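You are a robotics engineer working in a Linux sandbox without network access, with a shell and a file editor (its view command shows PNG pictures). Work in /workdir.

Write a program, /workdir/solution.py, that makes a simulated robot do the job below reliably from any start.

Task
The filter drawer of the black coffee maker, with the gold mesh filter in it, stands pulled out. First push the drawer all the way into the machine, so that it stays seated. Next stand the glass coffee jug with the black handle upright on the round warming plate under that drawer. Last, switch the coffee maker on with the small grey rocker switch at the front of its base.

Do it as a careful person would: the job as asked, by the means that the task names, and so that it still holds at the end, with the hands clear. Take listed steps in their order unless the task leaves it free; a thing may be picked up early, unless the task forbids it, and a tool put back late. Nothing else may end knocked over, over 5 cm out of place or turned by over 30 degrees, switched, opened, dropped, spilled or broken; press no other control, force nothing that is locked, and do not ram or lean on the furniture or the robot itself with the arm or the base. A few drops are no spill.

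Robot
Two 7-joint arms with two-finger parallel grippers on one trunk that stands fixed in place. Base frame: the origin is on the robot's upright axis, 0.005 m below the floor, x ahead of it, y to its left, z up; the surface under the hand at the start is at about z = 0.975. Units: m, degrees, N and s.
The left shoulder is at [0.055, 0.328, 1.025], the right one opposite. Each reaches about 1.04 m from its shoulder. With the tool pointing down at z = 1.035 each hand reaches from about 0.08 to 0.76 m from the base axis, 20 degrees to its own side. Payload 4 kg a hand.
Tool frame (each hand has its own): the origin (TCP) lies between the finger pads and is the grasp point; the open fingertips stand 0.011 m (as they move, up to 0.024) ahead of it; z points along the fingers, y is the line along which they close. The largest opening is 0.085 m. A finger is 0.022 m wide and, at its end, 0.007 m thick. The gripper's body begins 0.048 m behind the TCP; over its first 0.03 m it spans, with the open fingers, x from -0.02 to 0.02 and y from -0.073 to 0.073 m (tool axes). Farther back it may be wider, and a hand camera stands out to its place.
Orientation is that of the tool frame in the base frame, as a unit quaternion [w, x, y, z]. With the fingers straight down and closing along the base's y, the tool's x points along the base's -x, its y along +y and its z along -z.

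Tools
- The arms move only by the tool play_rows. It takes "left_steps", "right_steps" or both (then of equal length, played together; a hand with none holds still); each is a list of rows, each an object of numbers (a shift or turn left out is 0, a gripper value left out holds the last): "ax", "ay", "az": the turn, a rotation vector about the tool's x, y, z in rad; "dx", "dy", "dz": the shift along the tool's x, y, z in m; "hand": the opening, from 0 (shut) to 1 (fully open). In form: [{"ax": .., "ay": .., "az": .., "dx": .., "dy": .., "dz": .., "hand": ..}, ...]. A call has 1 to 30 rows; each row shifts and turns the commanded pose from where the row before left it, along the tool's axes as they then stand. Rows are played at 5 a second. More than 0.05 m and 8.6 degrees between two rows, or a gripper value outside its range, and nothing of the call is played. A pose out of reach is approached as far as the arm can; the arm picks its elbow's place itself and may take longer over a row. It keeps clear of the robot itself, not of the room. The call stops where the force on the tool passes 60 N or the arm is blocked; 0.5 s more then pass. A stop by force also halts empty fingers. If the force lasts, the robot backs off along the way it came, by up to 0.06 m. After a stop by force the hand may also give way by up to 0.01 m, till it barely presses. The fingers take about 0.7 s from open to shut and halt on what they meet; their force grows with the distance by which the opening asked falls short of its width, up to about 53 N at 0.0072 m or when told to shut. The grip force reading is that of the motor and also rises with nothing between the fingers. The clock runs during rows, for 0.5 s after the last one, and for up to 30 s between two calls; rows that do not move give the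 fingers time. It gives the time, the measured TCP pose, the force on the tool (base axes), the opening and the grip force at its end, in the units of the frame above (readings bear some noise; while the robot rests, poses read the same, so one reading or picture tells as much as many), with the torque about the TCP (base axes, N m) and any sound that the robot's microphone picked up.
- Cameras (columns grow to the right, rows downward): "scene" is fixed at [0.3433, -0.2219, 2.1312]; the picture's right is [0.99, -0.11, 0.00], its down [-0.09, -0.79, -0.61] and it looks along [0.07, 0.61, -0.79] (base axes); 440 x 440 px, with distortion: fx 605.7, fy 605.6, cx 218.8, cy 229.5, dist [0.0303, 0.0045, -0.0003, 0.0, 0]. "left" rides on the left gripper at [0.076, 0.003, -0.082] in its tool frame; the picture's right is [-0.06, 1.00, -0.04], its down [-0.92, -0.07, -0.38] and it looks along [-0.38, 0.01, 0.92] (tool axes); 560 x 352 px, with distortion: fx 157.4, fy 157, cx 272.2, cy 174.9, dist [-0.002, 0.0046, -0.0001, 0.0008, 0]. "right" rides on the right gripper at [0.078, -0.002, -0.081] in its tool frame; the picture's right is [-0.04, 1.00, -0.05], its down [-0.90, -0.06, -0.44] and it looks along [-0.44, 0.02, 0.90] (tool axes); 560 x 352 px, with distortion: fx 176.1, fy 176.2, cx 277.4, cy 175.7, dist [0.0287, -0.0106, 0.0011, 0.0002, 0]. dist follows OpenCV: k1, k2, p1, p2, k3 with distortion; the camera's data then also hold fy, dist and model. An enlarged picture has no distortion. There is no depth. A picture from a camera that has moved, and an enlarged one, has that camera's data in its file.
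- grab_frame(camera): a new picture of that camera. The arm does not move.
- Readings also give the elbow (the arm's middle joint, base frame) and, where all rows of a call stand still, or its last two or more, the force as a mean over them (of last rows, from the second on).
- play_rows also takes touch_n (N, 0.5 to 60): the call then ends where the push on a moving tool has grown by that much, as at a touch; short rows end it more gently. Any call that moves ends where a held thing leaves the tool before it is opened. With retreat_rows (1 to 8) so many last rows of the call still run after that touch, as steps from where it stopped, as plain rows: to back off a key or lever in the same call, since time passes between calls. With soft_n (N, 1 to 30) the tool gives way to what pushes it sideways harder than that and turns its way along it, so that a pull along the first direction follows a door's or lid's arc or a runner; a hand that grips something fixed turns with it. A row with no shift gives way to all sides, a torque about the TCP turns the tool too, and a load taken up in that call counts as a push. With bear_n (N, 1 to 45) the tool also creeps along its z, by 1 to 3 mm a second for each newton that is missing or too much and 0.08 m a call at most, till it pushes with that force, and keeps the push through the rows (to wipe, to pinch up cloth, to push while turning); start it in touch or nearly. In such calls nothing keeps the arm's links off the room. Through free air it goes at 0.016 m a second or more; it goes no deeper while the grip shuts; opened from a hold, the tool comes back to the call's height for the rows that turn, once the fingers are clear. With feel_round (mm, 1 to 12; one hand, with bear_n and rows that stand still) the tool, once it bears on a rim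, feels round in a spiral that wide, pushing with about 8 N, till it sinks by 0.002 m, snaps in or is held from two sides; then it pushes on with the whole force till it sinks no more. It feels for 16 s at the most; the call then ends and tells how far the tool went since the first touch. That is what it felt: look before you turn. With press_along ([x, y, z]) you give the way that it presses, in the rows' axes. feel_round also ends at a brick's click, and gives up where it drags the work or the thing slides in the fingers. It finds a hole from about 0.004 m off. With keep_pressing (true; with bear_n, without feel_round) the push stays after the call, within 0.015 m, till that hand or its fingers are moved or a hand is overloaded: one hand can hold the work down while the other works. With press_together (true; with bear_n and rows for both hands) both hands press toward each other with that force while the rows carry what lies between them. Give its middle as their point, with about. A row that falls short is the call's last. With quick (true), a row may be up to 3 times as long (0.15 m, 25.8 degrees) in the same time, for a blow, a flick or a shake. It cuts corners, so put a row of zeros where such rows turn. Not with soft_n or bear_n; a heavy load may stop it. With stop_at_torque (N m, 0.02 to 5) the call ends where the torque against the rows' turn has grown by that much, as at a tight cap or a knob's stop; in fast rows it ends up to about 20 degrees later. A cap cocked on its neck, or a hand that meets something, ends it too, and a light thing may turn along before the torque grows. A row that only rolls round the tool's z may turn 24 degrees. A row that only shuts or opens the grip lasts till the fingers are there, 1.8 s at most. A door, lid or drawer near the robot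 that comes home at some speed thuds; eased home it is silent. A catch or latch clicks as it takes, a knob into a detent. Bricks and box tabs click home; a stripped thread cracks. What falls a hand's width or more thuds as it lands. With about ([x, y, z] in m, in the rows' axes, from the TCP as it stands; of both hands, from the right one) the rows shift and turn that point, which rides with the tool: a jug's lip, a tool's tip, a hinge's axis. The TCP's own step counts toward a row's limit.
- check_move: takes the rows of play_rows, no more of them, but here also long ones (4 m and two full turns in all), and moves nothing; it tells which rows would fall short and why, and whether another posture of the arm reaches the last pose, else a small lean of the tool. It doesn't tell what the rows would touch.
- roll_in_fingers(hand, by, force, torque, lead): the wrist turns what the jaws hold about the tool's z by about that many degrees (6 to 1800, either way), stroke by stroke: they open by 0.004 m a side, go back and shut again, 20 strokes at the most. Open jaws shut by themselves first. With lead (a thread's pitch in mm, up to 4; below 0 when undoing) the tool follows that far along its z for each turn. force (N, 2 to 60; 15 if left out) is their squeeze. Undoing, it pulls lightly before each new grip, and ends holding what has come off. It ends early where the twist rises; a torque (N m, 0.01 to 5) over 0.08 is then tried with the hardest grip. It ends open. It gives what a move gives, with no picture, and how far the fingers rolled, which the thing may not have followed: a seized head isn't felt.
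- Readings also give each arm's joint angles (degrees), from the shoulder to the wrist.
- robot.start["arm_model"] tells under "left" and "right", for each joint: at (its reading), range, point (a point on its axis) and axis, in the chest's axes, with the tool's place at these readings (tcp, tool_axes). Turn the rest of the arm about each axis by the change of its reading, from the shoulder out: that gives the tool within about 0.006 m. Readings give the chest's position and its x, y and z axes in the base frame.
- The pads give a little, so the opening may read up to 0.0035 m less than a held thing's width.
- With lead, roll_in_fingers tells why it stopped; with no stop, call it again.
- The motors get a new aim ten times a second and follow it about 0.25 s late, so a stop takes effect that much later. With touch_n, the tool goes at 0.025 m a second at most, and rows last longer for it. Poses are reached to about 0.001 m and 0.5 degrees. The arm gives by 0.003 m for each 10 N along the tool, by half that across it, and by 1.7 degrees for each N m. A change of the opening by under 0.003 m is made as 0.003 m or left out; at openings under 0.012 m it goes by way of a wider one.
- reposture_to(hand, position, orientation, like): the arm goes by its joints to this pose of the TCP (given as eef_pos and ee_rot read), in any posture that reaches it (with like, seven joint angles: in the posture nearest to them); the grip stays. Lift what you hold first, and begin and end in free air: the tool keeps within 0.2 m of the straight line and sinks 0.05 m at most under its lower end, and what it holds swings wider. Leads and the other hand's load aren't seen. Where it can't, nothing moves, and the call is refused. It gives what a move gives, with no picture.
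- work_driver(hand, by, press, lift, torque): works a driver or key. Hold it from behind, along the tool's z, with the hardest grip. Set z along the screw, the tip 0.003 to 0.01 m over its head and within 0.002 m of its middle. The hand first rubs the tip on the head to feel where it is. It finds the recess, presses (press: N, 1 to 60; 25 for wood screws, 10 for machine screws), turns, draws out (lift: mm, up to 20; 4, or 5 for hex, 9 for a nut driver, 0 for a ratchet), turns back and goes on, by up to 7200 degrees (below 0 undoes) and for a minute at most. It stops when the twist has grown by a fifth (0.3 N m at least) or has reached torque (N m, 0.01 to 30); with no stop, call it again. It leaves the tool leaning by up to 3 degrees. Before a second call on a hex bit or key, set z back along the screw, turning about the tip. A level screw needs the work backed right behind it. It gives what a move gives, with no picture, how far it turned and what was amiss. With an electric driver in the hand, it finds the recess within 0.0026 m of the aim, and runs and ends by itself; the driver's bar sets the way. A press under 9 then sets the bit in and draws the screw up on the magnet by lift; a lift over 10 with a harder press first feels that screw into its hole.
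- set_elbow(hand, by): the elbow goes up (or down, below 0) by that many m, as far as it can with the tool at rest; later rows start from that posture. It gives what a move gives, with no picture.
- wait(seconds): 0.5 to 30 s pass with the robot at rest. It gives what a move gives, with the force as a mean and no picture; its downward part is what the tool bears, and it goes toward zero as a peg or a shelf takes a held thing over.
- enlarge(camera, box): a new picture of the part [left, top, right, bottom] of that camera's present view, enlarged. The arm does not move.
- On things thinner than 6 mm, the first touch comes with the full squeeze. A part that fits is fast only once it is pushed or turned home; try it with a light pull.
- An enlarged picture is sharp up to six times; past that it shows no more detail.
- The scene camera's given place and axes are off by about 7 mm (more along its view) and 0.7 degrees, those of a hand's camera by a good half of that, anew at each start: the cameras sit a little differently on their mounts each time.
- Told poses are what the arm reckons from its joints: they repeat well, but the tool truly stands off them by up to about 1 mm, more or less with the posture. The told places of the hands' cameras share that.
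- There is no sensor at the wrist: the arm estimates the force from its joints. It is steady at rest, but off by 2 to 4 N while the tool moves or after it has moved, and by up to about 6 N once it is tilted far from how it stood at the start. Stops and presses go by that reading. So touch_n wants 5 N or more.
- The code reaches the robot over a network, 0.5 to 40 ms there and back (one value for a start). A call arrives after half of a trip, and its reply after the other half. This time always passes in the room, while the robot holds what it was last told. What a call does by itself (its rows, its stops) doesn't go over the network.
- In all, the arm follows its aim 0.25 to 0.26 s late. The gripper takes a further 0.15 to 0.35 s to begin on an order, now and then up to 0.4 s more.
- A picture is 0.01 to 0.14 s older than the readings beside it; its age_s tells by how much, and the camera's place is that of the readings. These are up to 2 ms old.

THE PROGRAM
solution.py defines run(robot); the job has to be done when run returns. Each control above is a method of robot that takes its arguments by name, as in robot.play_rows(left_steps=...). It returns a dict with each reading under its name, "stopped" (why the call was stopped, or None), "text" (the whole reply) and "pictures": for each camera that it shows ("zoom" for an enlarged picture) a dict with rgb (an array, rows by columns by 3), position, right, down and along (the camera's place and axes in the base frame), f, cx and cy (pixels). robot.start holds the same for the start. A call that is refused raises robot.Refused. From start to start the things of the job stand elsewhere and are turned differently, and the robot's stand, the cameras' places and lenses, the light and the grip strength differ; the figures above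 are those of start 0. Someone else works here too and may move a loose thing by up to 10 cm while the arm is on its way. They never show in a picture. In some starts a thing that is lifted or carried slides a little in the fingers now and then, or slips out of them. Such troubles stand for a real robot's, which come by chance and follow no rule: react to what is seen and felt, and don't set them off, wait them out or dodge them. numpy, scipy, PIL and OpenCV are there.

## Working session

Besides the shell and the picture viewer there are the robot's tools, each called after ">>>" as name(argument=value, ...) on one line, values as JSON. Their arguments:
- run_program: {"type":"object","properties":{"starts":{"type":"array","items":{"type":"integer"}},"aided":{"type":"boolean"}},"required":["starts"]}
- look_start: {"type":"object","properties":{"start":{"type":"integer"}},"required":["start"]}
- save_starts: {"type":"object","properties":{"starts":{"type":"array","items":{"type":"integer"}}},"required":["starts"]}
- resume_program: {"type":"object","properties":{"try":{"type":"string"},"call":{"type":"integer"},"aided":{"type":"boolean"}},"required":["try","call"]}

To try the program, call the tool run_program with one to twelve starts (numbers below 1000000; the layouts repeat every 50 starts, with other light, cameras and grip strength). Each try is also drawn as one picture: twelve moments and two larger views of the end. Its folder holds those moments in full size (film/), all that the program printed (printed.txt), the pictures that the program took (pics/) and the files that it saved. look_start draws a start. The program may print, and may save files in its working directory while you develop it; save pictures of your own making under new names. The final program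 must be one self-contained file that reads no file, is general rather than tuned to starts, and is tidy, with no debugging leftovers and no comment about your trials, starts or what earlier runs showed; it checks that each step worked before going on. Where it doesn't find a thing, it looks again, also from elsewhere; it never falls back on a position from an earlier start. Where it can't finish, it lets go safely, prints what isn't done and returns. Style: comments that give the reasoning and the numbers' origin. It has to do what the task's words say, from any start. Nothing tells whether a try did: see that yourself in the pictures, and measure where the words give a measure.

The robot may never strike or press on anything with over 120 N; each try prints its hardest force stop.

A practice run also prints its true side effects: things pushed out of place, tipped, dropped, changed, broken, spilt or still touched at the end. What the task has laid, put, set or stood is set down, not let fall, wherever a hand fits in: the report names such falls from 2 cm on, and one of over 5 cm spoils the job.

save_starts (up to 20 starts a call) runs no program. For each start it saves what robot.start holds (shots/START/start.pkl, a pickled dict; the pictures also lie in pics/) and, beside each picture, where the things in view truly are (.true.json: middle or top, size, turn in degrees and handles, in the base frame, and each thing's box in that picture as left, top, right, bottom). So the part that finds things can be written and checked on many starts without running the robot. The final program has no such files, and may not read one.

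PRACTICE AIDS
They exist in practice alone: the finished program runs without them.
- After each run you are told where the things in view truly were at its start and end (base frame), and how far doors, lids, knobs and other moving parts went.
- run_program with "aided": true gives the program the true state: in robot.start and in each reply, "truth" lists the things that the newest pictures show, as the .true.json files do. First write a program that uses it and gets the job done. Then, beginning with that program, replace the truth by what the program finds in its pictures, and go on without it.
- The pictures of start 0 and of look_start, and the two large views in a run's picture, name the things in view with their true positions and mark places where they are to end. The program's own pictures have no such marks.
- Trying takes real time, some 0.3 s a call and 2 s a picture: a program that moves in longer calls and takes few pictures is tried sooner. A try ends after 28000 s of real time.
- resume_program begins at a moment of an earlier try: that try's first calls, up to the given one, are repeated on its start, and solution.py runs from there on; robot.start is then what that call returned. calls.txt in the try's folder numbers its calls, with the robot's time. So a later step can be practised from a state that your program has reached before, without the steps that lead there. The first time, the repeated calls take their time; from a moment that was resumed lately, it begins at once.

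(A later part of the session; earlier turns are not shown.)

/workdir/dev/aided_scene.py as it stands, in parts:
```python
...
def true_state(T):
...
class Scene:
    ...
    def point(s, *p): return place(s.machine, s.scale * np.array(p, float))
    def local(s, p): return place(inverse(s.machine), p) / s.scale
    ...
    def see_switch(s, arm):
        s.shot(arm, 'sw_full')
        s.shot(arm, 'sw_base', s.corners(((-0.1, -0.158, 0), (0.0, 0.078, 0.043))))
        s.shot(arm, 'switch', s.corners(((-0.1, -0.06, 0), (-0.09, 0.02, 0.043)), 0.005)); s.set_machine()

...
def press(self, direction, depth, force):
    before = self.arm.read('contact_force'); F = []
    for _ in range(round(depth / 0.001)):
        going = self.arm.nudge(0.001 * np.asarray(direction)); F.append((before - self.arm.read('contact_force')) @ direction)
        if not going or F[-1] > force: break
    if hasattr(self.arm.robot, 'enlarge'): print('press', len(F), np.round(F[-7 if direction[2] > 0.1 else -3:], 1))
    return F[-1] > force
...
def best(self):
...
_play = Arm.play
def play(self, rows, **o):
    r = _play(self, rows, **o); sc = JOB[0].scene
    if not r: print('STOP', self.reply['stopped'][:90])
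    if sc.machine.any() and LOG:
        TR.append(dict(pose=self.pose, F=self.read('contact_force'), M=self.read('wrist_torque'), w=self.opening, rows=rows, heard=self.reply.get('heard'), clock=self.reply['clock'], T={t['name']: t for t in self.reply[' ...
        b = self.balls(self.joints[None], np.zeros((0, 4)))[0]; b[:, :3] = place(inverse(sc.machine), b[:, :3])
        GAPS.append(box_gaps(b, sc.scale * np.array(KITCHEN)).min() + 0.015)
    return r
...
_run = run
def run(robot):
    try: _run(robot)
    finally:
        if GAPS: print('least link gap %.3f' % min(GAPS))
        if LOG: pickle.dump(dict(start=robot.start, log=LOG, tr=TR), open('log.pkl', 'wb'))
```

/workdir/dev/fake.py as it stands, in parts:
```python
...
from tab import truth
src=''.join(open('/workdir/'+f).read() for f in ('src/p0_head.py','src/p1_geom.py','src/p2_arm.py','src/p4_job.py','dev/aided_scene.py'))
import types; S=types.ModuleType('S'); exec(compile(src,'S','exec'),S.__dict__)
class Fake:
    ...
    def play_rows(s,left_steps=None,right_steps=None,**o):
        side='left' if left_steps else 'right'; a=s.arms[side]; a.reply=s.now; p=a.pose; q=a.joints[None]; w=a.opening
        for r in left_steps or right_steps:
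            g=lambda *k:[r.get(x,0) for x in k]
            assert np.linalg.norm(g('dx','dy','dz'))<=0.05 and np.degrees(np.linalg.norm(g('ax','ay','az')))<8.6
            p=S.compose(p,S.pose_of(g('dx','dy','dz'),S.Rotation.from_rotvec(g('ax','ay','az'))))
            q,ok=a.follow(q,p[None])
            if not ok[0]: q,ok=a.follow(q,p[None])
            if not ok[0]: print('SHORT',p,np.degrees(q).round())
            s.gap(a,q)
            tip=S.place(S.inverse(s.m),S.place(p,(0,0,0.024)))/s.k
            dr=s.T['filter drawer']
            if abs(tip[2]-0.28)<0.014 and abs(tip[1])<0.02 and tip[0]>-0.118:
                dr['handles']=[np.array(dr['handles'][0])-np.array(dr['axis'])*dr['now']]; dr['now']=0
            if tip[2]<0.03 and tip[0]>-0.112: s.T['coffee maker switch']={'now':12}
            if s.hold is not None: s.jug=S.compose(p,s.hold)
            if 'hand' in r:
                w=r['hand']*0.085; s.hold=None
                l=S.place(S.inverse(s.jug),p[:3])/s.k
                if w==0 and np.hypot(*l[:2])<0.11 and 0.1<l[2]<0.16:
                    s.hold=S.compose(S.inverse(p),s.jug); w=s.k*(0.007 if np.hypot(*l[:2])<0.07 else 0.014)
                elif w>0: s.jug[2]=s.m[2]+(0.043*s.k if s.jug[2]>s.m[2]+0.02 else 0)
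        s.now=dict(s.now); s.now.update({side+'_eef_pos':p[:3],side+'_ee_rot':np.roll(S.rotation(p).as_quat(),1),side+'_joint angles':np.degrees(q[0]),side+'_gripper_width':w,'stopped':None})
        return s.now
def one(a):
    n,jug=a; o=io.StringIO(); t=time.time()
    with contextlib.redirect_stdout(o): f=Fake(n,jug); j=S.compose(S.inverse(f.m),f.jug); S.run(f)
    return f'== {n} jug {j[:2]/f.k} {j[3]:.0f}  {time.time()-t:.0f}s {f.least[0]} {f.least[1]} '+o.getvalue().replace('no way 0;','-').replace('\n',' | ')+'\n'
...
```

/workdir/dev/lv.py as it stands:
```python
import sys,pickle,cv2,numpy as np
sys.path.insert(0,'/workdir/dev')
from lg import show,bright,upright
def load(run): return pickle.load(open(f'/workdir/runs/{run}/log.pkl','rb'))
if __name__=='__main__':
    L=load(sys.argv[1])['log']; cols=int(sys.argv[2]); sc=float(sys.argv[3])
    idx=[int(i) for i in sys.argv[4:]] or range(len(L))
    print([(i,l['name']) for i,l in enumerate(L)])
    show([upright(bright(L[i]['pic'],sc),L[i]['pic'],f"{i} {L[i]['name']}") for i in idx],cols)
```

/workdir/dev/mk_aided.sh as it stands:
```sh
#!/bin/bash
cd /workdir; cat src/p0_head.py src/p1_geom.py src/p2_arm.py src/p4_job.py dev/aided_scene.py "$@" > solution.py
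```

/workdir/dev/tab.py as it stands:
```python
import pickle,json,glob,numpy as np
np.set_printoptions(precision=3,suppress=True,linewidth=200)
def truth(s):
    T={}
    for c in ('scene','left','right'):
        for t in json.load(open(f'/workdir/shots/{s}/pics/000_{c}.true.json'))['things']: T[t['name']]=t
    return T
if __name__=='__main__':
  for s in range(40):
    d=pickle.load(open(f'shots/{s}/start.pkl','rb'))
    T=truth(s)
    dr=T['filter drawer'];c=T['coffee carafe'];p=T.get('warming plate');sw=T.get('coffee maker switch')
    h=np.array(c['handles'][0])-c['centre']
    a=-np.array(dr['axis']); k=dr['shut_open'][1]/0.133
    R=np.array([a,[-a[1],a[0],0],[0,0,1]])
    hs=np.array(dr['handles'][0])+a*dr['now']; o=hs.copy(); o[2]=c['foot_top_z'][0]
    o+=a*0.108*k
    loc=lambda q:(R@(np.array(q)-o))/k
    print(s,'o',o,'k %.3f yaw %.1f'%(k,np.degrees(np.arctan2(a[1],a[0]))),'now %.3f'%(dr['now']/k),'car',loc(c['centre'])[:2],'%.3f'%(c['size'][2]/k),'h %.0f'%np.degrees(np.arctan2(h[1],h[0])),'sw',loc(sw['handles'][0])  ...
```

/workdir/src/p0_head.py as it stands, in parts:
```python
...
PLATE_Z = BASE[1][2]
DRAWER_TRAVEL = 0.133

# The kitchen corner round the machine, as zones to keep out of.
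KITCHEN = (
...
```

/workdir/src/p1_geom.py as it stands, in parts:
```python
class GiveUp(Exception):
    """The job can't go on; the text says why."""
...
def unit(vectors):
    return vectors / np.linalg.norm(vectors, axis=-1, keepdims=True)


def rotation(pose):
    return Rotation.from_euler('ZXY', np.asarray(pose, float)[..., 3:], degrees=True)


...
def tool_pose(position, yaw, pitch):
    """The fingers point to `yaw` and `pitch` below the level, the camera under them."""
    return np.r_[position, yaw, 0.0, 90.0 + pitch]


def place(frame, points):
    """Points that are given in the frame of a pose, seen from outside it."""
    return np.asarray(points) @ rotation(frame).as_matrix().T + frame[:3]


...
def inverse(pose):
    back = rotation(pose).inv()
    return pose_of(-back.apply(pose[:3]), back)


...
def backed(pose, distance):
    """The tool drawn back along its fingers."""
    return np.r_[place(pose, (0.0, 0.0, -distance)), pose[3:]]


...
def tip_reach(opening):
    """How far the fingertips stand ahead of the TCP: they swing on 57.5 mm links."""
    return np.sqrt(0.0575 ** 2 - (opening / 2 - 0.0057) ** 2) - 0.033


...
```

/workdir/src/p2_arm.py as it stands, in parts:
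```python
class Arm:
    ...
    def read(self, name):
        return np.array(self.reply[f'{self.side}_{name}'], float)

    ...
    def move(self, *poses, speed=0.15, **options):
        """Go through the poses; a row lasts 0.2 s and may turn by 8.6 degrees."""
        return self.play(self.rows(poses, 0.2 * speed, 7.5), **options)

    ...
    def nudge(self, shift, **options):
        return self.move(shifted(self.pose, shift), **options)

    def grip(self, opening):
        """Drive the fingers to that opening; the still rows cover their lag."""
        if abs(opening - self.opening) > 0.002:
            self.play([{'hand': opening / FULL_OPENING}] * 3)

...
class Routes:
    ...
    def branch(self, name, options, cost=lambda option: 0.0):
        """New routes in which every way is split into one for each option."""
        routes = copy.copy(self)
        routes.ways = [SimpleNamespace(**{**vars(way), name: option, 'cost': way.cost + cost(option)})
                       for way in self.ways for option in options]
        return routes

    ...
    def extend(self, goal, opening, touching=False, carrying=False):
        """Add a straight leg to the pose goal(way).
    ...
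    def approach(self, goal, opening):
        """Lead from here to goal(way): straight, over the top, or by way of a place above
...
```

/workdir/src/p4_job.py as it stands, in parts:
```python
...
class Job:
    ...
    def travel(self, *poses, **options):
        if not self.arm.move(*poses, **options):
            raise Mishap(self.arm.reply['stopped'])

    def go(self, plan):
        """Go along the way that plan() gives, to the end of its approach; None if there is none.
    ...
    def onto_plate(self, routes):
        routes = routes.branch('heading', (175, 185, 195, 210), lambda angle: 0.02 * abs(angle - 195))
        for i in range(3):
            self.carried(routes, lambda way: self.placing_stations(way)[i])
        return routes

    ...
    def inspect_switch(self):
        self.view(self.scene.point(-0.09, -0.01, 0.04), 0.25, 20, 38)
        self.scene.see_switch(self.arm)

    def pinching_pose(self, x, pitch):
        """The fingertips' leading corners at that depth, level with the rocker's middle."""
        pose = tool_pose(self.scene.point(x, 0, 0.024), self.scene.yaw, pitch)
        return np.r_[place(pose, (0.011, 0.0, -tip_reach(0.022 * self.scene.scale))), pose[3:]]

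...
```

```bash
cd /workdir && cat > dev/tr.py <<'E'
import sys; sys.path.insert(0,'/workdir/dev')
from fake import S,np
from lv import load
D=load(sys.argv[1]); m,k,*_=S.true_state(D['log'][3]['T']); R=S.rotation(m).inv()
for i,t in list(enumerate(D['tr']))[int(sys.argv[2]):int(sys.argv[3]) if len(sys.argv)>3 else None]:
    c=S.place(S.inverse(m),S.place(t['pose'],(-0.011,0,S.tip_reach(t['w']))))/k*1000
    T=t['T']; sw=T.get('coffee maker switch',{})
    print(i,len(t['rows']),c.round(1),'p%.0f w%.1f'%(t['pose'][5]-90,t['w']*1e3),R.apply(-t['F']).round(1),R.apply(-t['M']).round(2)[1],T.get('filter drawer',{}).get('now'),sw.get('now'),(S.place(S.inverse(m),sw['pivot'])/k*1000).round() if sw else '',t['heard'] or '')
E
python3 dev/tr.py 016_start13 -60 -20;echo;  python3 dev/tr.py 016_start0 -20; echo; python3 dev/tr.py 016_start27 4 24
```

```text
101 12 [-77.5  -5.6 170.9] p45 w14.9 [ 0.6 -1.6  5.1] 0.15 0.0 -12.0 [-92.   1.  22.] 
102 4 [-77.9  -5.2 163.9] p45 w14.9 [ 0.6 -2.4  5.9] 0.22 0.0 -12.0 [-92.   1.  22.] 
103 1 [-77.7  -5.2 163.4] p45 w14.9 [ 1.  -1.8  5.5] 0.19 0.0 -12.0 [-92.   1.  22.] 
104 1 [-77.7  -5.2 162.3] p45 w14.9 [ 0.7 -2.4  6. ] 0.16 0.0 -12.0 [-92.   1.  22.] 
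105 1 [-77.8  -4.9 161.1] p45 w14.9 [ 0.9 -2.2  5.6] 0.18 0.0 -12.0 [-92.   1.  22.] 
106 1 [-77.6  -5.8 160.1] p45 w14.9 [ 1.7 -2.   5.7] 0.26 0.0 -12.0 [-92.   1.  22.] 
107 1 [-77.8  -5.6 159.4] p45 w14.9 [ 1.8 -1.8  6.2] 0.31 0.0 -12.0 [-92.   1.  22.] 
108 1 [-77.7  -5.4 158.4] p45 w14.9 [ 0.9 -2.   6.5] 0.34 0.0 -12.0 [-92.   1.  22.] 
109 1 [-77.8  -5.3 158.3] p45 w14.9 [ 1.2 -2.   5.1] 0.36 0.0 -12.0 [-92.   1.  22.] 
110 1 [-78.   -5.3 158.2] p44 w14.9 [ 1.6 -1.8  2.6] 0.39 0.0 -12.0 [-92.   1.  22.] 
111 1 [-78.4  -5.5 158.1] p44 w14.9 [ 2.6 -1.7  0.9] 0.47 0.0 -12.0 [-92.   1.  22.] 
112 3 [-81.1  -5.7 160.4] p44 w49.9 [ 1.5 -1.8  3.5] 0.48 0.0 -12.0 [-92.   1.  22.] 
113 4 [-121.8   -8.3  199.5] p45 w49.9 [ 1.3 -2.5  3.7] 0.56 0.0 -12.0 [-92.   1.  22.] 
114 2 [-153.1  -19.3  160.4] p55 w49.9 [ 1.2 -1.7  3. ] 0.4 0.0 -12.0 [-92.   1.  22.] 
115 3 [-158.7  -19.8  168.8] p55 w85.3 [ 0.1 -2.2  3.9] 0.37 0.0 -12.0 [-92.   1.  22.] 
116 3 [-152.2  -19.3  159.4] p55 w40.0 [-0.  -2.1  3.9] 0.36 0.0 -12.0 [-92.   1.  22.] 
117 5 [-129.2    1.    25. ] p50 w40.0 [ 0.5 -1.1  3.3] 0.4 0.0 -12.0 [-92.   1.  22.] 
118 2 [-94.7   2.1  24.9] p43 w40.0 [ 1.  -1.9  3.4] 0.49 0.0 -12.0 [-92.   1.  22.] 
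119 1 [-93.2   1.6  24.8] p43 w40.0 [ 0.2 -2.3  3. ] 0.28 0.0 -12.0 [-92.   1.  22.] 
120 3 [-92.6   1.7  23.9] p43 w23.6 [ 1.9 -0.8  4. ] 0.61 0.0 -12.0 [-92.   1.  22.] 
121 4 [-93.    1.6  23. ] p57 w23.6 [ 0.2 -0.6  4.5] 0.37 0.0 -12.0 [-92.   1.  22.] 
122 3 [-93.8   1.7  25.2] p57 w40.0 [ 0.3 -2.4  2.9] 0.33 0.0 -12.0 [-92.   1.  22.] 
123 2 [-94.3   1.5  26.2] p43 w40.0 [ 0.6 -1.3  3.6] 0.51 0.0 -12.0 [-92.   1.  22.] 
124 1 [-94.5   2.   24.6] p43 w40.0 [ 0.2 -2.   4. ] 0.53 0.0 -12.0 [-92.   1.  22.] 
125 3 [-93.2   1.8  23.4] p43 w23.6 [-0.2 -1.6  3.7] 0.45 0.0 -12.0 [-92.   1.  22.] 
126 4 [-93.5   1.7  22.6] p57 w23.6 [ 2.2 -1.3  4.9] 0.2 0.0 -11.9 [-92.   1.  22.] 
127 3 [-93.6   2.2  25.3] p57 w40.0 [ 0.3 -1.2  2.9] 0.36 0.0 -11.9 [-92.   1.  22.] 
128 2 [-134.     2.5   25.5] p57 w40.0 [-0.3 -1.3  2.3] 0.17 0.0 -11.9 [-92.   1.  22.] 
129 5 [-151.2  -19.9  158.8] p55 w40.0 [-0.  -2.   3.7] 0.41 0.0 -11.9 [-92.   1.  22.] 
130 3 [-157.5  -20.   168.1] p55 w85.3 [ 0.3 -1.8  3.6] 0.49 0.0 -11.9 [-92.   1.  22.] 
131 3 [-151.   -19.6  158.8] p55 w40.3 [ 0.4 -1.8  3.5] 0.49 0.0 -11.9 [-92.   1.  22.] 
132 5 [-129.5    2.8   24.5] p50 w40.3 [ 1.4 -1.9  3.2] 0.5 0.0 -11.9 [-92.   1.  22.] 
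133 2 [-93.8   1.9  25.2] p43 w40.3 [ 1.  -2.6  4.6] 0.67 0.0 -11.9 [-92.   1.  22.] 
134 1 [-94.7   1.4  25.6] p43 w40.3 [ 1.7 -1.9  4.4] 0.6 0.0 -11.9 [-92.   1.  22.] 
135 3 [-93.4   1.9  24.8] p43 w23.6 [ 0.1 -3.1  5. ] 0.54 0.0 -11.9 [-92.   1.  22.] 
136 3 [-93.8   1.9  23.6] p57 w23.6 [ 2.8 -3.7  2.6] 0.3 0.0 -11.9 [-92.   1.  22.] 
137 3 [-93.6   1.9  24.9] p57 w40.0 [ 0.8 -2.5  3.3] 0.36 0.0 -11.9 [-92.   1.  22.] 
138 2 [-94.5   0.6  25.5] p43 w40.0 [ 0.2 -1.   3.5] 0.4 0.0 -11.9 [-92.   1.  22.] 
139 1 [-94.1   2.6  23.9] p43 w40.0 [ 0.9 -1.4  4.8] 0.64 0.0 -11.9 [-92.   1.  22.] 
140 3 [-92.9   1.6  23.9] p43 w23.6 [ 1.9 -1.6  2.5] 0.58 0.0 -11.9 [-92.   1.  22.] 

95 1 [-76.9 -19.9 162.5] p38 w14.5 [-1.3 -0.7 -5. ] -0.43 0.0 -12.0 [-94.   0.  22.] 
96 3 [-80.5 -21.  164.5] p38 w50.0 [-2.2 -0.7 -0.7] -0.49 0.0 -12.0 [-94.   0.  22.] 
97 4 [-125.1  -32.4  198.7] p39 w50.0 [-2.2 -1.6  0.5] -0.42 0.0 -12.0 [-94.   0.  22.] 
98 3 [-151.8  -37.4  159.2] p55 w50.0 [-0.7 -0.9 -0.2] -0.29 0.0 -12.0 [-94.   0.  22.] 
99 3 [-157.   -39.8  167.4] p55 w84.8 [-1.5 -1.4  0.2] -0.31 0.0 -12.0 [-94.   0.  22.] 
100 3 [-150.8  -37.6  158. ] p55 w40.0 [-1.5 -1.4  0.2] -0.31 0.0 -12.0 [-94.   0.  22.] 
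101 5 [-131.5    1.1   25.4] p48 w40.0 [-1.7 -2.3  1.1] -0.3 0.0 -12.0 [-94.   0.  22.] 
102 2 [-95.5   1.1  24.4] p41 w40.0 [-0.7 -1.5  1.9] -0.09 0.0 -12.0 [-94.   0.  22.] 
103 1 [-95.1   1.2  25.1] p41 w40.0 [-1.2 -1.   1. ] -0.18 0.0 -12.0 [-94.   0.  22.] 
104 3 [-94.4   0.   24.5] p41 w23.2 [ 1.   0.5 -1.3] -0.23 0.0 -12.0 [-94.   0.  22.] 
105 4 [-94.1  -0.   24.5] p55 w23.2 [-1.   1.6  1.2] 0.13 0.0 1.6 [-94.   1.  22.] 
106 3 [-95.1  -0.   25.7] p55 w40.0 [-1.6 -2.6  1.6] -0.17 0.0 1.6 [-94.   1.  22.] 
107 2 [-96.2   2.6  24.1] p41 w40.0 [-2.2 -1.2  1. ] -0.33 0.0 1.6 [-94.   1.  22.] 
108 1 [-95.2   1.5  25.6] p41 w40.0 [-1.9 -0.2  1.7] -0.11 0.0 1.6 [-94.   1.  22.] 
109 3 [-94.3   0.1  24.2] p41 w23.2 [-0.8  1.1  0.1] -0.29 0.0 1.6 [-94.   1.  22.] 
110 4 [-97.5   8.3  24.9] p51 w23.5 [-3.8 -0.9  2.1] -0.01 0.0 11.4 [-97.   9.  22.] 
111 3 [-98.   11.5  29.4] p52 w39.5 [-1.3  0.1  1.4] -0.27 0.0 11.9 [-99.  10.  22.] 
112 2 [-138.    11.4   28.8] p52 w39.5 [-1.9 -1.1  2.4] -0.12 0.0 11.9 [-99.  10.  22.] 
113 5 [-151.3  -35.5  158.8] p55 w39.5 [-0.8 -1.2  2.7] -0.03 0.0 11.9 [-99.  10.  22.] 
114 3 [-157.8  -38.4  169. ] p55 w84.8 [-1.9 -0.3  0.9] -0.32 0.0 11.9 [-99.  10.  22.] 

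4 1 [-230.3  -11.1  293.5] p45 w0.0 [-1.6  1.5 -0.2] -0.14 0.1072 -12.0 [-94.   1.  21.] 
5 1 [-226.3  -12.2  293.1] p45 w0.0 [-0.6  1.6  0. ] 0.08 0.1072 -12.0 [-94.   1.  21.] 
6 1 [-223.9  -11.7  293.5] p45 w0.0 [-1.   1.9 -0.8] 0.01 0.1072 -12.0 [-94.   1.  21.] 
7 1 [-220.6  -11.5  293.2] p45 w0.0 [-1.5  1.6 -0.9] -0.13 0.1072 -12.0 [-94.   1.  21.] 
8 1 [-216.9  -11.   292.4] p45 w0.0 [-0.9  2.3 -1.3] -0.19 0.1072 -12.0 [-94.   1.  21.] 
9 1 [-216.   -11.4  292.9] p45 w0.0 [ 4.9  2.1 -0.8] -0.11 0.1072 -12.0 [-94.   1.  21.] 
10 1 [-216.   -11.4  292.9] p45 w0.0 [ 4.6  2.3 -2.1] -0.13 0.1072 -12.0 [-94.   1.  21.] 
11 1 [-216.   -11.4  292.9] p45 w0.0 [ 5.   2.5 -3.2] -0.1 0.1071 -12.0 [-94.   1.  21.] 
12 1 [-216.   -11.4  292.9] p45 w0.0 [ 5.7  2.8 -4.7] -0.06 0.1071 -12.0 [-94.   1.  21.] 
13 1 [-216.1  -11.3  292.9] p45 w0.0 [ 6.4  3.1 -6.3] -0.06 0.1071 -12.0 [-94.   1.  21.] 
14 1 [-216.   -11.5  292.9] p45 w0.0 [ 6.1  2.8 -8. ] -0.06 0.1071 -12.0 [-94.   1.  21.] 
15 1 [-215.6  -11.4  292.8] p45 w0.0 [12.6  3.2 -8.6] -0.2 0.1069 -12.0 [-94.   1.  21.] 
16 1 [-215.1  -11.3  292.8] p45 w0.0 [11.8  2.7 -9.7] -0.17 0.1063 -12.0 [-94.   1.  21.] 
17 1 [-215.   -11.3  292.9] p45 w0.0 [ 10.8   2.8 -11.3] -0.15 0.1062 -12.0 [-94.   1.  21.] 
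18 1 [-215.   -11.2  292.9] p45 w0.0 [ 10.9   2.8 -12.7] -0.13 0.1062 -12.0 [-94.   1.  21.] 
19 1 [-214.9  -11.2  292.9] p45 w0.0 [ 11.2   2.7 -14.3] -0.11 0.1061 -12.0 [-94.   1.  21.] 
20 1 [-214.8  -11.2  292.9] p44 w0.0 [ 11.5   3.  -15.5] -0.07 0.106 -12.0 [-94.   1.  21.] 
21 1 [-212.2  -11.2  292.9] p44 w0.0 [ 12.6   1.4 -14.6] 0.04 0.1037 -12.0 [-92.   1.  21.] 
22 1 [-211.9  -11.   292.9] p44 w0.0 [ 11.9   2.9 -16.5] -0.04 0.1034 -12.0 [-92.   1.  21.] 
23 1 [-208.1  -10.9  292.8] p44 w0.0 [ 11.7   2.1 -16.6] 0.05 0.1 -12.0 [-92.   1.  21.] 
```

```bash
cd /workdir && cat > dev/exp_tau.py <<'E'

def switch_on(self):
    scene, arm = self.scene, self.arm
    def pressing(way, x, y=0, z=0.0285):
        pose = tool_pose(scene.point(x, y, z), scene.yaw + way.yaw, way.pitch)
        corner = (-0.011, -0.007 * np.sign(way.yaw), tip_reach(0.0))
        return np.r_[place(pose, np.negative(corner)), pose[3:]]
    def plan():
        routes = self.routes().branch('yaw', (0, 10, 20, 30, 40), lambda yaw: 0.03 * yaw)
        routes = routes.branch('pitch', (50, 45, 42, 40), lambda pitch: 0.02 * abs(pitch - 42))
        routes = routes.approach(lambda way: pressing(way, -0.15), 0.0)
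        return routes.extend(lambda way: pressing(way, -0.096), 0.0, touching=True).best()
    self.inspect_switch(); arm.grip(0.0); way = self.go(plan)
    arm.move(pressing(way, -0.11, -0.03)); F0 = arm.read('contact_force'); F = []
    for i in range(25):
        arm.nudge(0.005 * scene.inward); F.append((F0 - arm.read('contact_force')) @ scene.inward)
        if F[-1] > 22: break
    print('slide', np.round(F))
    arm.nudge(-0.025 * scene.inward)
    sw = lambda: [t for t in arm.reply['truth'] if 'switch' in t['name']][0]
    ax = sw()['axis']; scene.machine[3] = np.degrees(np.arctan2(-ax[0], ax[1]))
    scene.machine[:2] += (sw()['pivot'] - scene.point(-0.094, 0, 0.022))[:2]
    for _ in range(3): arm.move(pressing(way, -0.106, 0, 0.028))
    F0 = arm.read('contact_force'); last = -12; out = []
    for i in range(30):
        f = rotation(scene.machine).inv().apply(F0 - arm.read('contact_force')); a = sw()['now']
        z = scene.local(place(arm.pose, (-0.011, 0, tip_reach(0))))[2] * 1e3
        out.append('%.0f/%.0f z%.1f a%.0f' % (f[0], f[2], z, a))
        if f[0] > 45 or a > 11 or z > 34: break
        arm.nudge(0.001 * unit(scene.inward + (0, 0, 1.0 if f[2] < min(0.3 * f[0], 4) - 1 else -0.3 if f[2] > 4 else 0)))
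    print(' | '.join(out[1::2]))
    arm.nudge(-0.03 * scene.inward)
Job.switch_on = switch_on
import builtins
def print(*a, **k):
    if a and str(a[0]).startswith(('w ', 'way', 'no way', 'press', 'least')): return
    builtins.print(*a, **k)
E
dev/mk_aided.sh dev/exp_tau.py
```

```text
(no output)
```

>>> run_program(starts=[13,63,8,15,18,31], aided=true)

```text
start 13: the program ran to its end; ended at 189 s after 209 calls; force stops 0; side effects: none; picture: runs/017_start13/film.png
truly, at the start (base frame, m): filter drawer middle [0.621, 0.448, 1.241], slid to 0.1286 (shut 0.0, open 0.134); coffee carafe middle [0.533, 0.459, 1.058], turned 103.0 degrees; coffee maker switch middle [0.679, 0.446, 1.004], turned to -12.0 degrees (shut -12.0, open 12.0); floral pot lid middle [0.536, 0.141, 1.094], turned -92.0 degrees; dishwasher latch middle [0.338, -0.329, 0.862], slid to 0.0 (shut 0.0, open 0.059); glass turntable plate middle [0.544, -0.104, 1.058], turned -92.0 degrees; glass turntable plate middle [0.544, -0.1, 1.047], turned -92.0 degrees; mesh coffee filter middle [0.644, 0.448, 1.257], turned -92.0 degrees; plastic bowl lid middle [0.727, -0.402, 1.126], turned 88.0 degrees; dishwasher stop button middle [0.313, -0.244, 0.784], slid to -0.0 (shut 0.0, open 0.003); dishwasher hot wash button middle [0.314, -0.208, 0.784], slid to -0.0 (shut 0.0, open 0.003); dish rack middle [0.702, -0.521, 1.062], turned -92.0 degrees; dishwasher heated dry button middle [0.315, -0.171, 0.784], slid to -0.0 (shut 0.0, open 0.003); round storage lid middle [0.664, -0.592, 1.077], turned -92.0 degrees; baking sheet middle [0.548, -0.001, 1.027], turned -90.0 degrees; baking sheet middle [0.546, 0.009, 1.001], turned -94.0 degrees
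truly, at the end (base frame, m): coffee carafe middle [0.806, 0.433, 1.101], turned -97.0 degrees; coffee maker switch middle [0.733, 0.45, 1.005], turned to 12.0 degrees (shut -12.0, open 12.0); water tank middle [0.805, 0.308, 1.128], turned -102.0 degrees; coffee maker middle [0.854, 0.386, 1.165], turned -102.0 degrees; dishwasher latch middle [0.338, -0.329, 0.862], slid to 0.0 (shut 0.0, open 0.059); glass turntable plate middle [0.544, -0.104, 1.058], turned -92.0 degrees; glass turntable plate middle [0.544, -0.1, 1.047], turned -92.0 degrees; little wooden sign middle [0.816, 0.162, 1.075], turned -92.0 degrees; towel drawer middle [0.553, 0.27, 0.772], slid to 0.0 (shut 0.0, open 0.407); floral pot lid middle [0.536, 0.141, 1.094], turned -92.0 degrees; plastic bowl lid middle [0.727, -0.402, 1.126], turned 88.0 degrees; dishwasher stop button middle [0.313, -0.244, 0.784], slid to -0.0 (shut 0.0, open 0.003); dishwasher hot wash button middle [0.314, -0.208, 0.784], slid to -0.0 (shut 0.0, open 0.003); vase of yellow flowers middle [0.901, 0.163, 1.131], turned -92.0 degrees; dish rack middle [0.702, -0.521, 1.062], turned -92.0 degrees; dishwasher heated dry button middle [0.315, -0.171, 0.784], slid to -0.0 (shut 0.0, open 0.003)
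truly, parts that move: filter drawer slides from 0 (shut) to 134 (open) mm: 128.6 at the start, -0 to 128.6 on the way, 0 at the end; coffee maker switch turns from -12 (shut) to 12 (open) degrees: -12 at the start, -12 to 12 on the way, 12 at the end; dishwasher latch slides from 0 (shut) to 59 (open) mm: 0 at the start, 0 to 0 on the way, 0 at the end; dishwasher stop button slides from 0 (shut) to 3 (open) mm: -0 at the start, -0 to -0 on the way, -0 at the end; dishwasher hot wash button slides from 0 (shut) to 3 (open) mm: -0 at the start, -0 to -0 on the way, -0 at the end; dishwasher heated dry button slides from 0 (shut) to 3 (open) mm: -0 at the start, -0 to -0 on the way, -0 at the end; towel drawer slides from 0 (shut) to 407 (open) mm: 0 at the start, 0 to 0 on the way, 0 at the end
Trying again: the jug has been moved
slide [ 1.  1.  1.  2. 11.  7. 10.  9. 12.  9.  9.  8. 10.  9. 18. 27.]
0/-0 z28.5 a-12 | 1/1 z28.2 a-12 | 3/-0 z28.7 a-12 | 5/0 z28.7 a-12 | 10/2 z28.7 a-12 | 12/3 z28.7 a-12 | 16/2 z28.7 a-12 | 17/3 z28.6 a-12 | 22/4 z28.6 a-12 | 20/3 z30.4 a3

start 63: the program ran to its end; ended at 153 s after 170 calls; force stops 0; side effects: none; picture: runs/017_start63/film.png
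truly, at the start (base frame, m): filter drawer middle [0.621, 0.448, 1.241], slid to 0.1286 (shut 0.0, open 0.134); coffee carafe middle [0.533, 0.459, 1.058], turned 103.0 degrees; coffee maker switch middle [0.679, 0.446, 1.004], turned to -12.0 degrees (shut -12.0, open 12.0); floral pot lid middle [0.536, 0.141, 1.094], turned -92.0 degrees; dishwasher latch middle [0.338, -0.329, 0.862], slid to 0.0 (shut 0.0, open 0.059); glass turntable plate middle [0.544, -0.104, 1.058], turned -92.0 degrees; glass turntable plate middle [0.544, -0.1, 1.047], turned -92.0 degrees; mesh coffee filter middle [0.644, 0.448, 1.257], turned -92.0 degrees; plastic bowl lid middle [0.727, -0.402, 1.126], turned 88.0 degrees; dishwasher stop button middle [0.313, -0.244, 0.784], slid to -0.0 (shut 0.0, open 0.003); dishwasher hot wash button middle [0.314, -0.208, 0.784], slid to -0.0 (shut 0.0, open 0.003); dish rack middle [0.702, -0.521, 1.062], turned -92.0 degrees; dishwasher heated dry button middle [0.315, -0.171, 0.784], slid to -0.0 (shut 0.0, open 0.003); round storage lid middle [0.664, -0.592, 1.077], turned -92.0 degrees; baking sheet middle [0.548, -0.001, 1.027], turned -90.0 degrees; baking sheet middle [0.546, 0.009, 1.001], turned -94.0 degrees
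truly, at the end (base frame, m): coffee carafe middle [0.803, 0.433, 1.101], turned -96.0 degrees; coffee maker switch middle [0.733, 0.448, 1.005], turned to 12.0 degrees (shut -12.0, open 12.0); water tank middle [0.806, 0.307, 1.128], turned -101.0 degrees; dishwasher latch middle [0.338, -0.329, 0.862], slid to 0.0 (shut 0.0, open 0.059); coffee maker middle [0.855, 0.385, 1.165], turned -101.0 degrees; glass turntable plate middle [0.544, -0.104, 1.058], turned -92.0 degrees; glass turntable plate middle [0.544, -0.1, 1.047], turned -92.0 degrees; little wooden sign middle [0.816, 0.162, 1.075], turned -92.0 degrees; towel drawer middle [0.553, 0.27, 0.772], slid to 0.0 (shut 0.0, open 0.407); floral pot lid middle [0.536, 0.141, 1.094], turned -92.0 degrees; plastic bowl lid middle [0.727, -0.402, 1.126], turned 88.0 degrees; dishwasher stop button middle [0.313, -0.244, 0.784], slid to -0.0 (shut 0.0, open 0.003); dishwasher hot wash button middle [0.314, -0.208, 0.784], slid to -0.0 (shut 0.0, open 0.003); dish rack middle [0.702, -0.521, 1.062], turned -92.0 degrees; dishwasher heated dry button middle [0.315, -0.171, 0.784], slid to -0.0 (shut 0.0, open 0.003); round storage lid middle [0.664, -0.592, 1.077], turned -92.0 degrees
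truly, parts that move: filter drawer slides from 0 (shut) to 134 (open) mm: 128.6 at the start, -0 to 128.6 on the way, 0 at the end; coffee maker switch turns from -12 (shut) to 12 (open) degrees: -12 at the start, -12 to 12 on the way, 12 at the end; dishwasher latch slides from 0 (shut) to 59 (open) mm: 0 at the start, 0 to 0 on the way, 0 at the end; dishwasher stop button slides from 0 (shut) to 3 (open) mm: -0 at the start, -0 to -0 on the way, -0 at the end; dishwasher hot wash button slides from 0 (shut) to 3 (open) mm: -0 at the start, -0 to -0 on the way, -0 at the end; dishwasher heated dry button slides from 0 (shut) to 3 (open) mm: -0 at the start, -0 to -0 on the way, -0 at the end; towel drawer slides from 0 (shut) to 407 (open) mm: 0 at the start, 0 to 0 on the way, 0 at the end
slide [-0.  1.  1.  1. 11. 11.  9.  9.  8. 10. 10. 13. 11. 11. 15. 27.]
0/0 z28.7 a-12 | 0/0 z28.5 a-12 | 1/-0 z28.0 a-12 | 3/-1 z29.5 a0 | 2/-0 z30.5 a8

start 8: the program ran to its end; ended at 162 s after 195 calls; force stops 0; side effects: none; picture: runs/017_start8/film.png
truly, at the start (base frame, m): filter drawer middle [0.56, 0.442, 1.245], slid to 0.1246 (shut 0.0, open 0.134); coffee carafe middle [0.487, 0.41, 1.062], turned -116.0 degrees; coffee maker switch middle [0.614, 0.443, 1.008], turned to -12.0 degrees (shut -12.0, open 12.0); floral pot lid middle [0.487, 0.135, 1.095], turned -89.0 degrees; mesh coffee filter middle [0.583, 0.443, 1.26], turned -89.0 degrees; glass turntable plate middle [0.507, -0.11, 1.059], turned -89.0 degrees; glass turntable plate middle [0.506, -0.106, 1.048], turned -89.0 degrees; stemless wine glass middle [0.689, -0.283, 1.05], turned -89.0 degrees; plastic bowl lid middle [0.701, -0.402, 1.13], turned 91.0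 degrees; water tank middle [0.715, 0.32, 1.132], turned -89.0 degrees; dish rack middle [0.681, -0.521, 1.066], turned -89.0 degrees; baking sheet middle [0.505, -0.007, 1.029], turned -88.0 degrees; round storage lid middle [0.648, -0.582, 1.08], turned -90.0 degrees; drying mat middle [0.53, -0.027, 0.99], turned -89.0 degrees; baking sheet middle [0.505, -0.003, 1.016], turned -89.0 degrees; baking sheet middle [0.505, 0.001, 1.004], turned -91.0 degrees
truly, at the end (base frame, m): coffee carafe middle [0.74, 0.433, 1.105], turned -94.0 degrees; coffee maker switch middle [0.668, 0.446, 1.009], turned to 12.0 degrees (shut -12.0, open 12.0); water tank middle [0.746, 0.309, 1.132], turned -99.0 degrees; glass turntable plate middle [0.507, -0.11, 1.059], turned -89.0 degrees; coffee maker middle [0.792, 0.388, 1.169], turned -99.0 degrees; glass turntable plate middle [0.506, -0.106, 1.048], turned -89.0 degrees; little wooden sign middle [0.764, 0.165, 1.081], turned -89.0 degrees; stemless wine glass middle [0.689, -0.283, 1.05], turned -89.0 degrees; plastic bowl lid middle [0.701, -0.402, 1.13], turned 91.0 degrees; floral pot lid middle [0.487, 0.135, 1.095], turned -89.0 degrees; dish rack middle [0.681, -0.521, 1.066], turned -89.0 degrees; baking sheet middle [0.505, -0.007, 1.029], turned -88.0 degrees; round storage lid middle [0.648, -0.582, 1.08], turned -90.0 degrees; drying mat middle [0.53, -0.027, 0.99], turned -89.0 degrees; baking sheet middle [0.505, -0.003, 1.016], turned -89.0 degrees; baking sheet middle [0.505, 0.001, 1.004], turned -91.0 degrees
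truly, parts that move: filter drawer slides from 0 (shut) to 134 (open) mm: 124.6 at the start, -0 to 124.6 on the way, 0 at the end; coffee maker switch turns from -12 (shut) to 12 (open) degrees: -12 at the start, -12 to 12 on the way, 12 at the end
Trying again: the jug has been moved
slide [-0. -0. -1.  1.  5.  3.  6.  3.  3.  4.  6.  4.  5.  5. 15. 26.]
0/0 z27.9 a-12 | -0/-1 z28.0 a-12 | 2/-2 z29.0 a-12 | 4/-2 z29.5 a-10 | 4/-0 z30.4 a-2 | 4/-0 z32.0 a8 | 2/-1 z34.6 a12

start 15: the program ran to its end; ended at 133 s after 162 calls; force stops 0; side effects: none; picture: runs/017_start15/film.png
truly, at the start (base frame, m): filter drawer middle [0.511, 0.475, 1.224], slid to 0.1266 (shut 0.0, open 0.132); coffee carafe middle [0.435, 0.458, 1.044], turned -130.0 degrees; floral pot lid middle [0.452, 0.171, 1.079], turned -87.0 degrees; glass turntable plate middle [0.48, -0.072, 1.041], turned -87.0 degrees; water tank middle [0.672, 0.36, 1.112], turned -87.0 degrees; glass turntable plate middle [0.48, -0.067, 1.03], turned -87.0 degrees; plastic bowl lid middle [0.683, -0.351, 1.11], turned 93.0 degrees; stemless wine glass middle [0.673, -0.226, 1.032], turned -87.0 degrees; dish rack middle [0.668, -0.469, 1.048], turned -87.0 degrees; round storage lid middle [0.637, -0.543, 1.062], turned -87.0 degrees; baking sheet middle [0.475, 0.03, 1.01], turned -86.0 degrees; baking sheet middle [0.475, 0.034, 0.998], turned -87.0 degrees; baking sheet middle [0.475, 0.038, 0.986], turned -89.0 degrees; wooden drain board middle [0.673, -0.467, 0.975], turned -87.0 degrees; little wooden sign middle [0.725, 0.21, 1.065], turned -87.0 degrees; towel drawer middle [0.459, 0.294, 0.761], slid to 0.0 (shut 0.0, open 0.401)
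truly, at the end (base frame, m): coffee carafe middle [0.688, 0.468, 1.086], turned -82.0 degrees; warming plate top [0.716, 0.472, 1.012], turned -97.0 degrees; coffee maker switch middle [0.621, 0.484, 0.991], turned to 12.0 degrees (shut -12.0, open 12.0); water tank middle [0.703, 0.35, 1.112], turned -97.0 degrees; coffee maker middle [0.745, 0.431, 1.149], turned -97.0 degrees; glass turntable plate middle [0.48, -0.072, 1.041], turned -87.0 degrees; glass turntable plate middle [0.48, -0.067, 1.03], turned -87.0 degrees; plastic bowl lid middle [0.683, -0.351, 1.11], turned 93.0 degrees; little wooden sign middle [0.725, 0.21, 1.065], turned -87.0 degrees; towel drawer middle [0.459, 0.294, 0.761], slid to 0.0 (shut 0.0, open 0.401); stemless wine glass middle [0.673, -0.226, 1.032], turned -87.0 degrees; dish rack middle [0.668, -0.469, 1.048], turned -87.0 degrees; round storage lid middle [0.637, -0.543, 1.062], turned -87.0 degrees; floral pot lid middle [0.452, 0.171, 1.079], turned -87.0 degrees; wooden drain board middle [0.673, -0.467, 0.975], turned -87.0 degrees; vase of yellow flowers middle [0.809, 0.217, 1.122], turned -87.0 degrees
truly, parts that move: filter drawer slides from 0 (shut) to 132 (open) mm: 126.6 at the start, -0 to 126.6 on the way, 0 at the end; towel drawer slides from 0 (shut) to 401 (open) mm: 0 at the start, 0 to 0 on the way, 0 at the end; coffee maker switch turns from -12 (shut) to 12 (open) degrees: -12 at the start, -12 to 12 on the way, 12 at the end
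STOP stopped in row 3 (left hand): the force on the tool changed by as much as was asked; the c
STOP stopped in row 4 (left hand): the force on the tool changed by as much as was asked; the c
slide [ 0.  0. -0.  1.  4.  4.  5.  7.  5.  7.  5.  6.  6.  7. 18. 29.]
0/0 z28.2 a-12 | 0/-0 z27.8 a-12 | 1/-0 z28.4 a-9 | 2/-0 z28.9 a0 | 4/-1 z29.7 a12

start 18: the program ran to its end; ended at 215 s after 233 calls; force stops 0; side effects: none; picture: runs/017_start18/film.png
truly, at the start (base frame, m): filter drawer middle [0.601, 0.4, 1.234], slid to 0.1202 (shut 0.0, open 0.133); coffee carafe middle [0.464, 0.421, 1.053], turned 110.0 degrees; warming plate top [0.746, 0.383, 1.02], turned -97.0 degrees; coffee maker switch middle [0.651, 0.394, 0.999], turned to -12.0 degrees (shut -12.0, open 12.0); glass turntable plate middle [0.472, -0.137, 1.05], turned -97.0 degrees; glass turntable plate middle [0.473, -0.133, 1.038], turned -97.0 degrees; floral pot lid middle [0.485, 0.109, 1.088], turned -97.0 degrees; stemless wine glass middle [0.634, -0.331, 1.041], turned -97.0 degrees; plastic bowl lid middle [0.627, -0.451, 1.12], turned 83.0 degrees; mesh coffee filter middle [0.623, 0.397, 1.25], turned -97.0 degrees; dish rack middle [0.592, -0.566, 1.057], turned -97.0 degrees; baking sheet middle [0.484, -0.035, 1.019], turned -95.0 degrees; drying mat middle [0.507, -0.059, 0.98], turned -97.0 degrees; round storage lid middle [0.551, -0.621, 1.07], turned -97.0 degrees; baking sheet middle [0.484, -0.033, 1.006], turned -97.0 degrees; wooden drain board middle [0.598, -0.564, 0.983], turned -97.0 degrees
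truly, at the end (base frame, m): coffee carafe middle [0.773, 0.367, 1.095], turned -102.0 degrees; warming plate top [0.796, 0.364, 1.02], turned -106.0 degrees; coffee maker switch middle [0.704, 0.391, 1.0], turned to 12.0 degrees (shut -12.0, open 12.0); water tank middle [0.764, 0.244, 1.122], turned -106.0 degrees; glass turntable plate middle [0.472, -0.137, 1.05], turned -97.0 degrees; glass turntable plate middle [0.473, -0.133, 1.038], turned -97.0 degrees; coffee maker middle [0.819, 0.317, 1.159], turned -106.0 degrees; stemless wine glass middle [0.634, -0.331, 1.041], turned -97.0 degrees; plastic bowl lid middle [0.627, -0.451, 1.12], turned 83.0 degrees; dish rack middle [0.592, -0.566, 1.057], turned -97.0 degrees; little wooden sign middle [0.762, 0.101, 1.073], turned -97.0 degrees; towel drawer middle [0.512, 0.23, 0.768], slid to -0.0 (shut 0.0, open 0.405); baking sheet middle [0.484, -0.035, 1.019], turned -95.0 degrees; drying mat middle [0.507, -0.059, 0.98], turned -97.0 degrees; round storage lid middle [0.551, -0.621, 1.07], turned -97.0 degrees; floral pot lid middle [0.485, 0.109, 1.088], turned -97.0 degrees
truly, parts that move: filter drawer slides from 0 (shut) to 133 (open) mm: 120.2 at the start, -0 to 120.2 on the way, 0 at the end; coffee maker switch turns from -12 (shut) to 12 (open) degrees: -12 at the start, -12 to 12 on the way, 12 at the end; towel drawer slides from 0 (shut) to 405 (open) mm: -0 at the start, -0 to -0 on the way, -0 at the end
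Trying again: the jug has been moved
STOP stopped in row 4 (left hand): the force on the tool changed by as much as was asked; the c
Trying again: stopped in row 4 (left hand): the force on the tool changed by as much as was asked; the commanded pose now lies on the row's line, as far along as the tool got
slide [ 1.  1. -0.  0.  7.  4.  7.  5.  6.  6.  7.  8.  7.  6. 14. 26.]
0/0 z28.5 a-12 | 1/0 z28.4 a-12 | 2/-2 z28.3 a-12 | 3/-2 z29.6 a-1 | 3/0 z30.7 a6

start 31: the program ran to its end; ended at 165 s after 201 calls; force stops 0; side effects: coffee maker was pushed out of place; picture: runs/017_start31/film.png
truly, at the start (base frame, m): filter drawer middle [0.579, 0.43, 1.243], slid to 0.1256 (shut 0.0, open 0.134); coffee carafe middle [0.502, 0.41, 1.06], turned -169.0 degrees; coffee maker switch middle [0.634, 0.429, 1.006], turned to -12.0 degrees (shut -12.0, open 12.0); floral pot lid middle [0.493, 0.125, 1.099], turned -91.0 degrees; glass turntable plate middle [0.504, -0.122, 1.06], turned -91.0 degrees; glass turntable plate middle [0.504, -0.117, 1.049], turned -91.0 degrees; mesh coffee filter middle [0.602, 0.429, 1.258], turned -91.0 degrees; plastic bowl lid middle [0.689, -0.418, 1.127], turned 89.0 degrees; stemless wine glass middle [0.717, -0.308, 1.048], turned -59.0 degrees; water tank middle [0.729, 0.302, 1.13], turned -91.0 degrees; baking sheet middle [0.506, -0.019, 1.029], turned -90.0 degrees; dish rack middle [0.665, -0.536, 1.064], turned -91.0 degrees; drying mat middle [0.532, -0.038, 0.988], turned -91.0 degrees; baking sheet middle [0.506, -0.014, 1.016], turned -91.0 degrees; round storage lid middle [0.629, -0.596, 1.078], turned -92.0 degrees; baking sheet middle [0.504, -0.009, 1.003], turned -94.0 degrees
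truly, at the end (base frame, m): coffee carafe middle [0.75, 0.412, 1.103], turned -96.0 degrees; coffee maker switch middle [0.688, 0.427, 1.007], turned to 12.0 degrees (shut -12.0, open 12.0); water tank middle [0.762, 0.288, 1.13], turned -100.0 degrees; glass turntable plate middle [0.504, -0.122, 1.06], turned -91.0 degrees; glass turntable plate middle [0.504, -0.117, 1.049], turned -91.0 degrees; coffee maker middle [0.81, 0.366, 1.167], turned -100.0 degrees; plastic bowl lid middle [0.689, -0.418, 1.127], turned 89.0 degrees; little wooden sign middle [0.773, 0.146, 1.088], turned -91.0 degrees; floral pot lid middle [0.493, 0.125, 1.099], turned -91.0 degrees; stemless wine glass middle [0.717, -0.308, 1.048], turned -59.0 degrees; baking sheet middle [0.506, -0.019, 1.029], turned -90.0 degrees; dish rack middle [0.665, -0.536, 1.064], turned -91.0 degrees; drying mat middle [0.532, -0.038, 0.988], turned -91.0 degrees; baking sheet middle [0.506, -0.014, 1.016], turned -91.0 degrees; round storage lid middle [0.629, -0.596, 1.078], turned -92.0 degrees; baking sheet middle [0.504, -0.009, 1.003], turned -94.0 degrees
truly, parts that move: filter drawer slides from 0 (shut) to 134 (open) mm: 125.6 at the start, -0 to 125.6 on the way, 0 at the end; coffee maker switch turns from -12 (shut) to 12 (open) degrees: -12 at the start, -12 to 12 on the way, 12 at the end
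STOP stopped in row 4 (left hand): the force on the tool changed by as much as was asked; the c
Trying again: the jug has been moved
slide [-1. -0.  1.  0.  3.  4.  5.  6.  4.  5.  5.  4.  5.  5. 16. 28.]
0/-0 z27.7 a-12 | -1/1 z27.5 a-12 | 1/0 z27.8 a-10 | 2/-1 z28.1 a3
```

```bash
cd /workdir && python3 - <<'E'
p='src/p4_job.py'; s=open(p).read()
a=s.index("    def pinching_pose"); b=s.index("def run(robot)")
s=s[:a]+'''    def squeezing_pose(self, way, opening, height=0.0):
        """The upper fingertip that high over the base, where the lower one aims at the rocker."""
        scene, (x, z) = self.scene, ROCKER_SPOT
        rest = scene.point(x + (PLATE_Z - z) * np.tan(np.radians(way.pitch)), way.aside, PLATE_Z)
        pose = np.r_[rest + (0, 0, height), scene.yaw + 90 + way.yaw, way.pitch - 90, 180]
        return np.r_[place(pose, (0.0, opening / 2, -tip_reach(opening))), pose[3:]]

    def plan_switching(self):
        routes = self.routes().branch('pitch', (48, 52, 56, 60), lambda pitch: 0.05 * abs(pitch - 56))
        routes = routes.branch('aside', (-0.008, 0.0, 0.008), lambda aside: 30 * abs(aside))
        routes = routes.branch('yaw', (0,), lambda yaw: 0.05 * abs(yaw))
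        routes = routes.approach(lambda way: backed(self.squeezing_pose(way, 0.035, 0.005), 0.05), 0.035)
        return routes.extend(lambda way: self.squeezing_pose(way, 0.035), 0.035, touching=True).best()

    def switch_on(self):
        scene, arm = self.scene, self.arm
        self.inspect_switch()
        for _ in range(3):
            arm.grip(0.035)
            way = self.go(self.plan_switching)
            if way is None:
                raise GiveUp('the hand has no way to the switch')
            scene.see_switch(arm)
            contact = scene.scale * (PLATE_Z - ROCKER_SPOT[1]) / np.cos(np.radians(way.pitch))
            openings = contact + 0.0035 * np.arange(2, -3, -1)
            arm.grip(openings[0])
            for _ in range(2):
                self.travel(self.squeezing_pose(way, openings[0], 0.005), touch_n=10)
            self.press((0, 0, -1), 0.016, 25)
            for wide, narrow in zip(openings, openings[1:]):
                arm.grip(narrow)
                arm.nudge((self.squeezing_pose(way, narrow) - self.squeezing_pose(way, wide))[:3])
            arm.nudge((0, 0, 0.003))
            arm.grip(openings[1])
            arm.nudge((0, 0, 0.012))
            arm.move(backed(arm.pose, 0.05))
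            self.inspect_switch()
            if scene.rocker > 8:
                return
        raise GiveUp('the rocker does not go over')


'''+s[b:]
s=s.replace("routes.branch('heading', (175, 185, 195, 210), lambda angle: 0.02 * abs(angle - 195))","routes.branch('heading', (198, 205, 212), lambda angle: 0.03 * abs(angle - 208))")
open(p,'w').write(s)
p='src/p0_head.py'; s=open(p).read()
s=s.replace("DRAWER_TRAVEL = 0.133\n","DRAWER_TRAVEL = 0.133\nROCKER_SPOT = (-0.1015, 0.028)  # x and z of where it is pressed: 2.5 mm under its top edge\n")
open(p,'w').write(s)
p='dev/fake.py'; s=open(p).read()
s=s.replace("if tip[2]<0.03 and tip[0]>-0.112","if tip[2]<0.04 and tip[0]>-0.112")
open(p,'w').write(s)
p='dev/aided_scene.py'; s=open(p).read()
s=s.replace("TR.append(dict(pose=self.pose,","TR.append(dict(pose=self.pose, q=self.joints, q0=q0, pose0=pose0,").replace("    r = _play(self, rows, **o)","    q0, pose0 = self.joints, self.pose\n    r = _play(self, rows, **o)")
open(p,'w').write(s)
E
OMP_NUM_THREADS=1 python3 dev/fake.py $(seq 0 39) | sed 's/way 0 //g; s/Not done:[^(]*/ND/' | cut -c1-230
```

```text
Still running in the background as job /tmp/bash_jobs.1000/aedcf3cfed93 (pid 3497).
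```

```bash
cd /workdir && kill -- -$(cat /tmp/bash_jobs.1000/aedcf3cfed93/pid); sleep 1; cat /tmp/bash_jobs.1000/aedcf3cfed93/stderr | tail -5; OMP_NUM_THREADS=1 timeout 100 python3 dev/fake.py $(seq 0 39) > /tmp/f.txt;  sed 's/way 0 //g; s/Not done:[^(]*/ND/' /tmp/f.txt | cut -c1-230
```

```text
(no output)
```

```bash
cd /workdir && cat > /tmp/t.py <<'E'
import sys,faulthandler; sys.path.insert(0,'/workdir/dev'); faulthandler.dump_traceback_later(25,exit=True)
from fake import *
print(one((0,None)))
E
OMP_NUM_THREADS=1 python3 /tmp/t.py 2>&1 | tail -20; ps aux | grep python | head -5
```

```text
Timeout (0:00:25)!
Thread 0x00007f2168fd0780 (most recent call first):
  File "S", line 364 in add_leg
  File "S", line 402 in extend
  File "S", line 442 in approach
  File "S", line 823 in plan_switching
  File "S", line 514 in go
  File "S", line 831 in switch_on
  File "S", line 859 in run
  File "S", line 983 in run
  File "/workdir/dev/fake.py", line 51 in one
  File "/tmp/t.py", line 3 in <module>
agent     3673  0.0  0.0   4320  2684 ?        S    03:08   0:00 grep python
```

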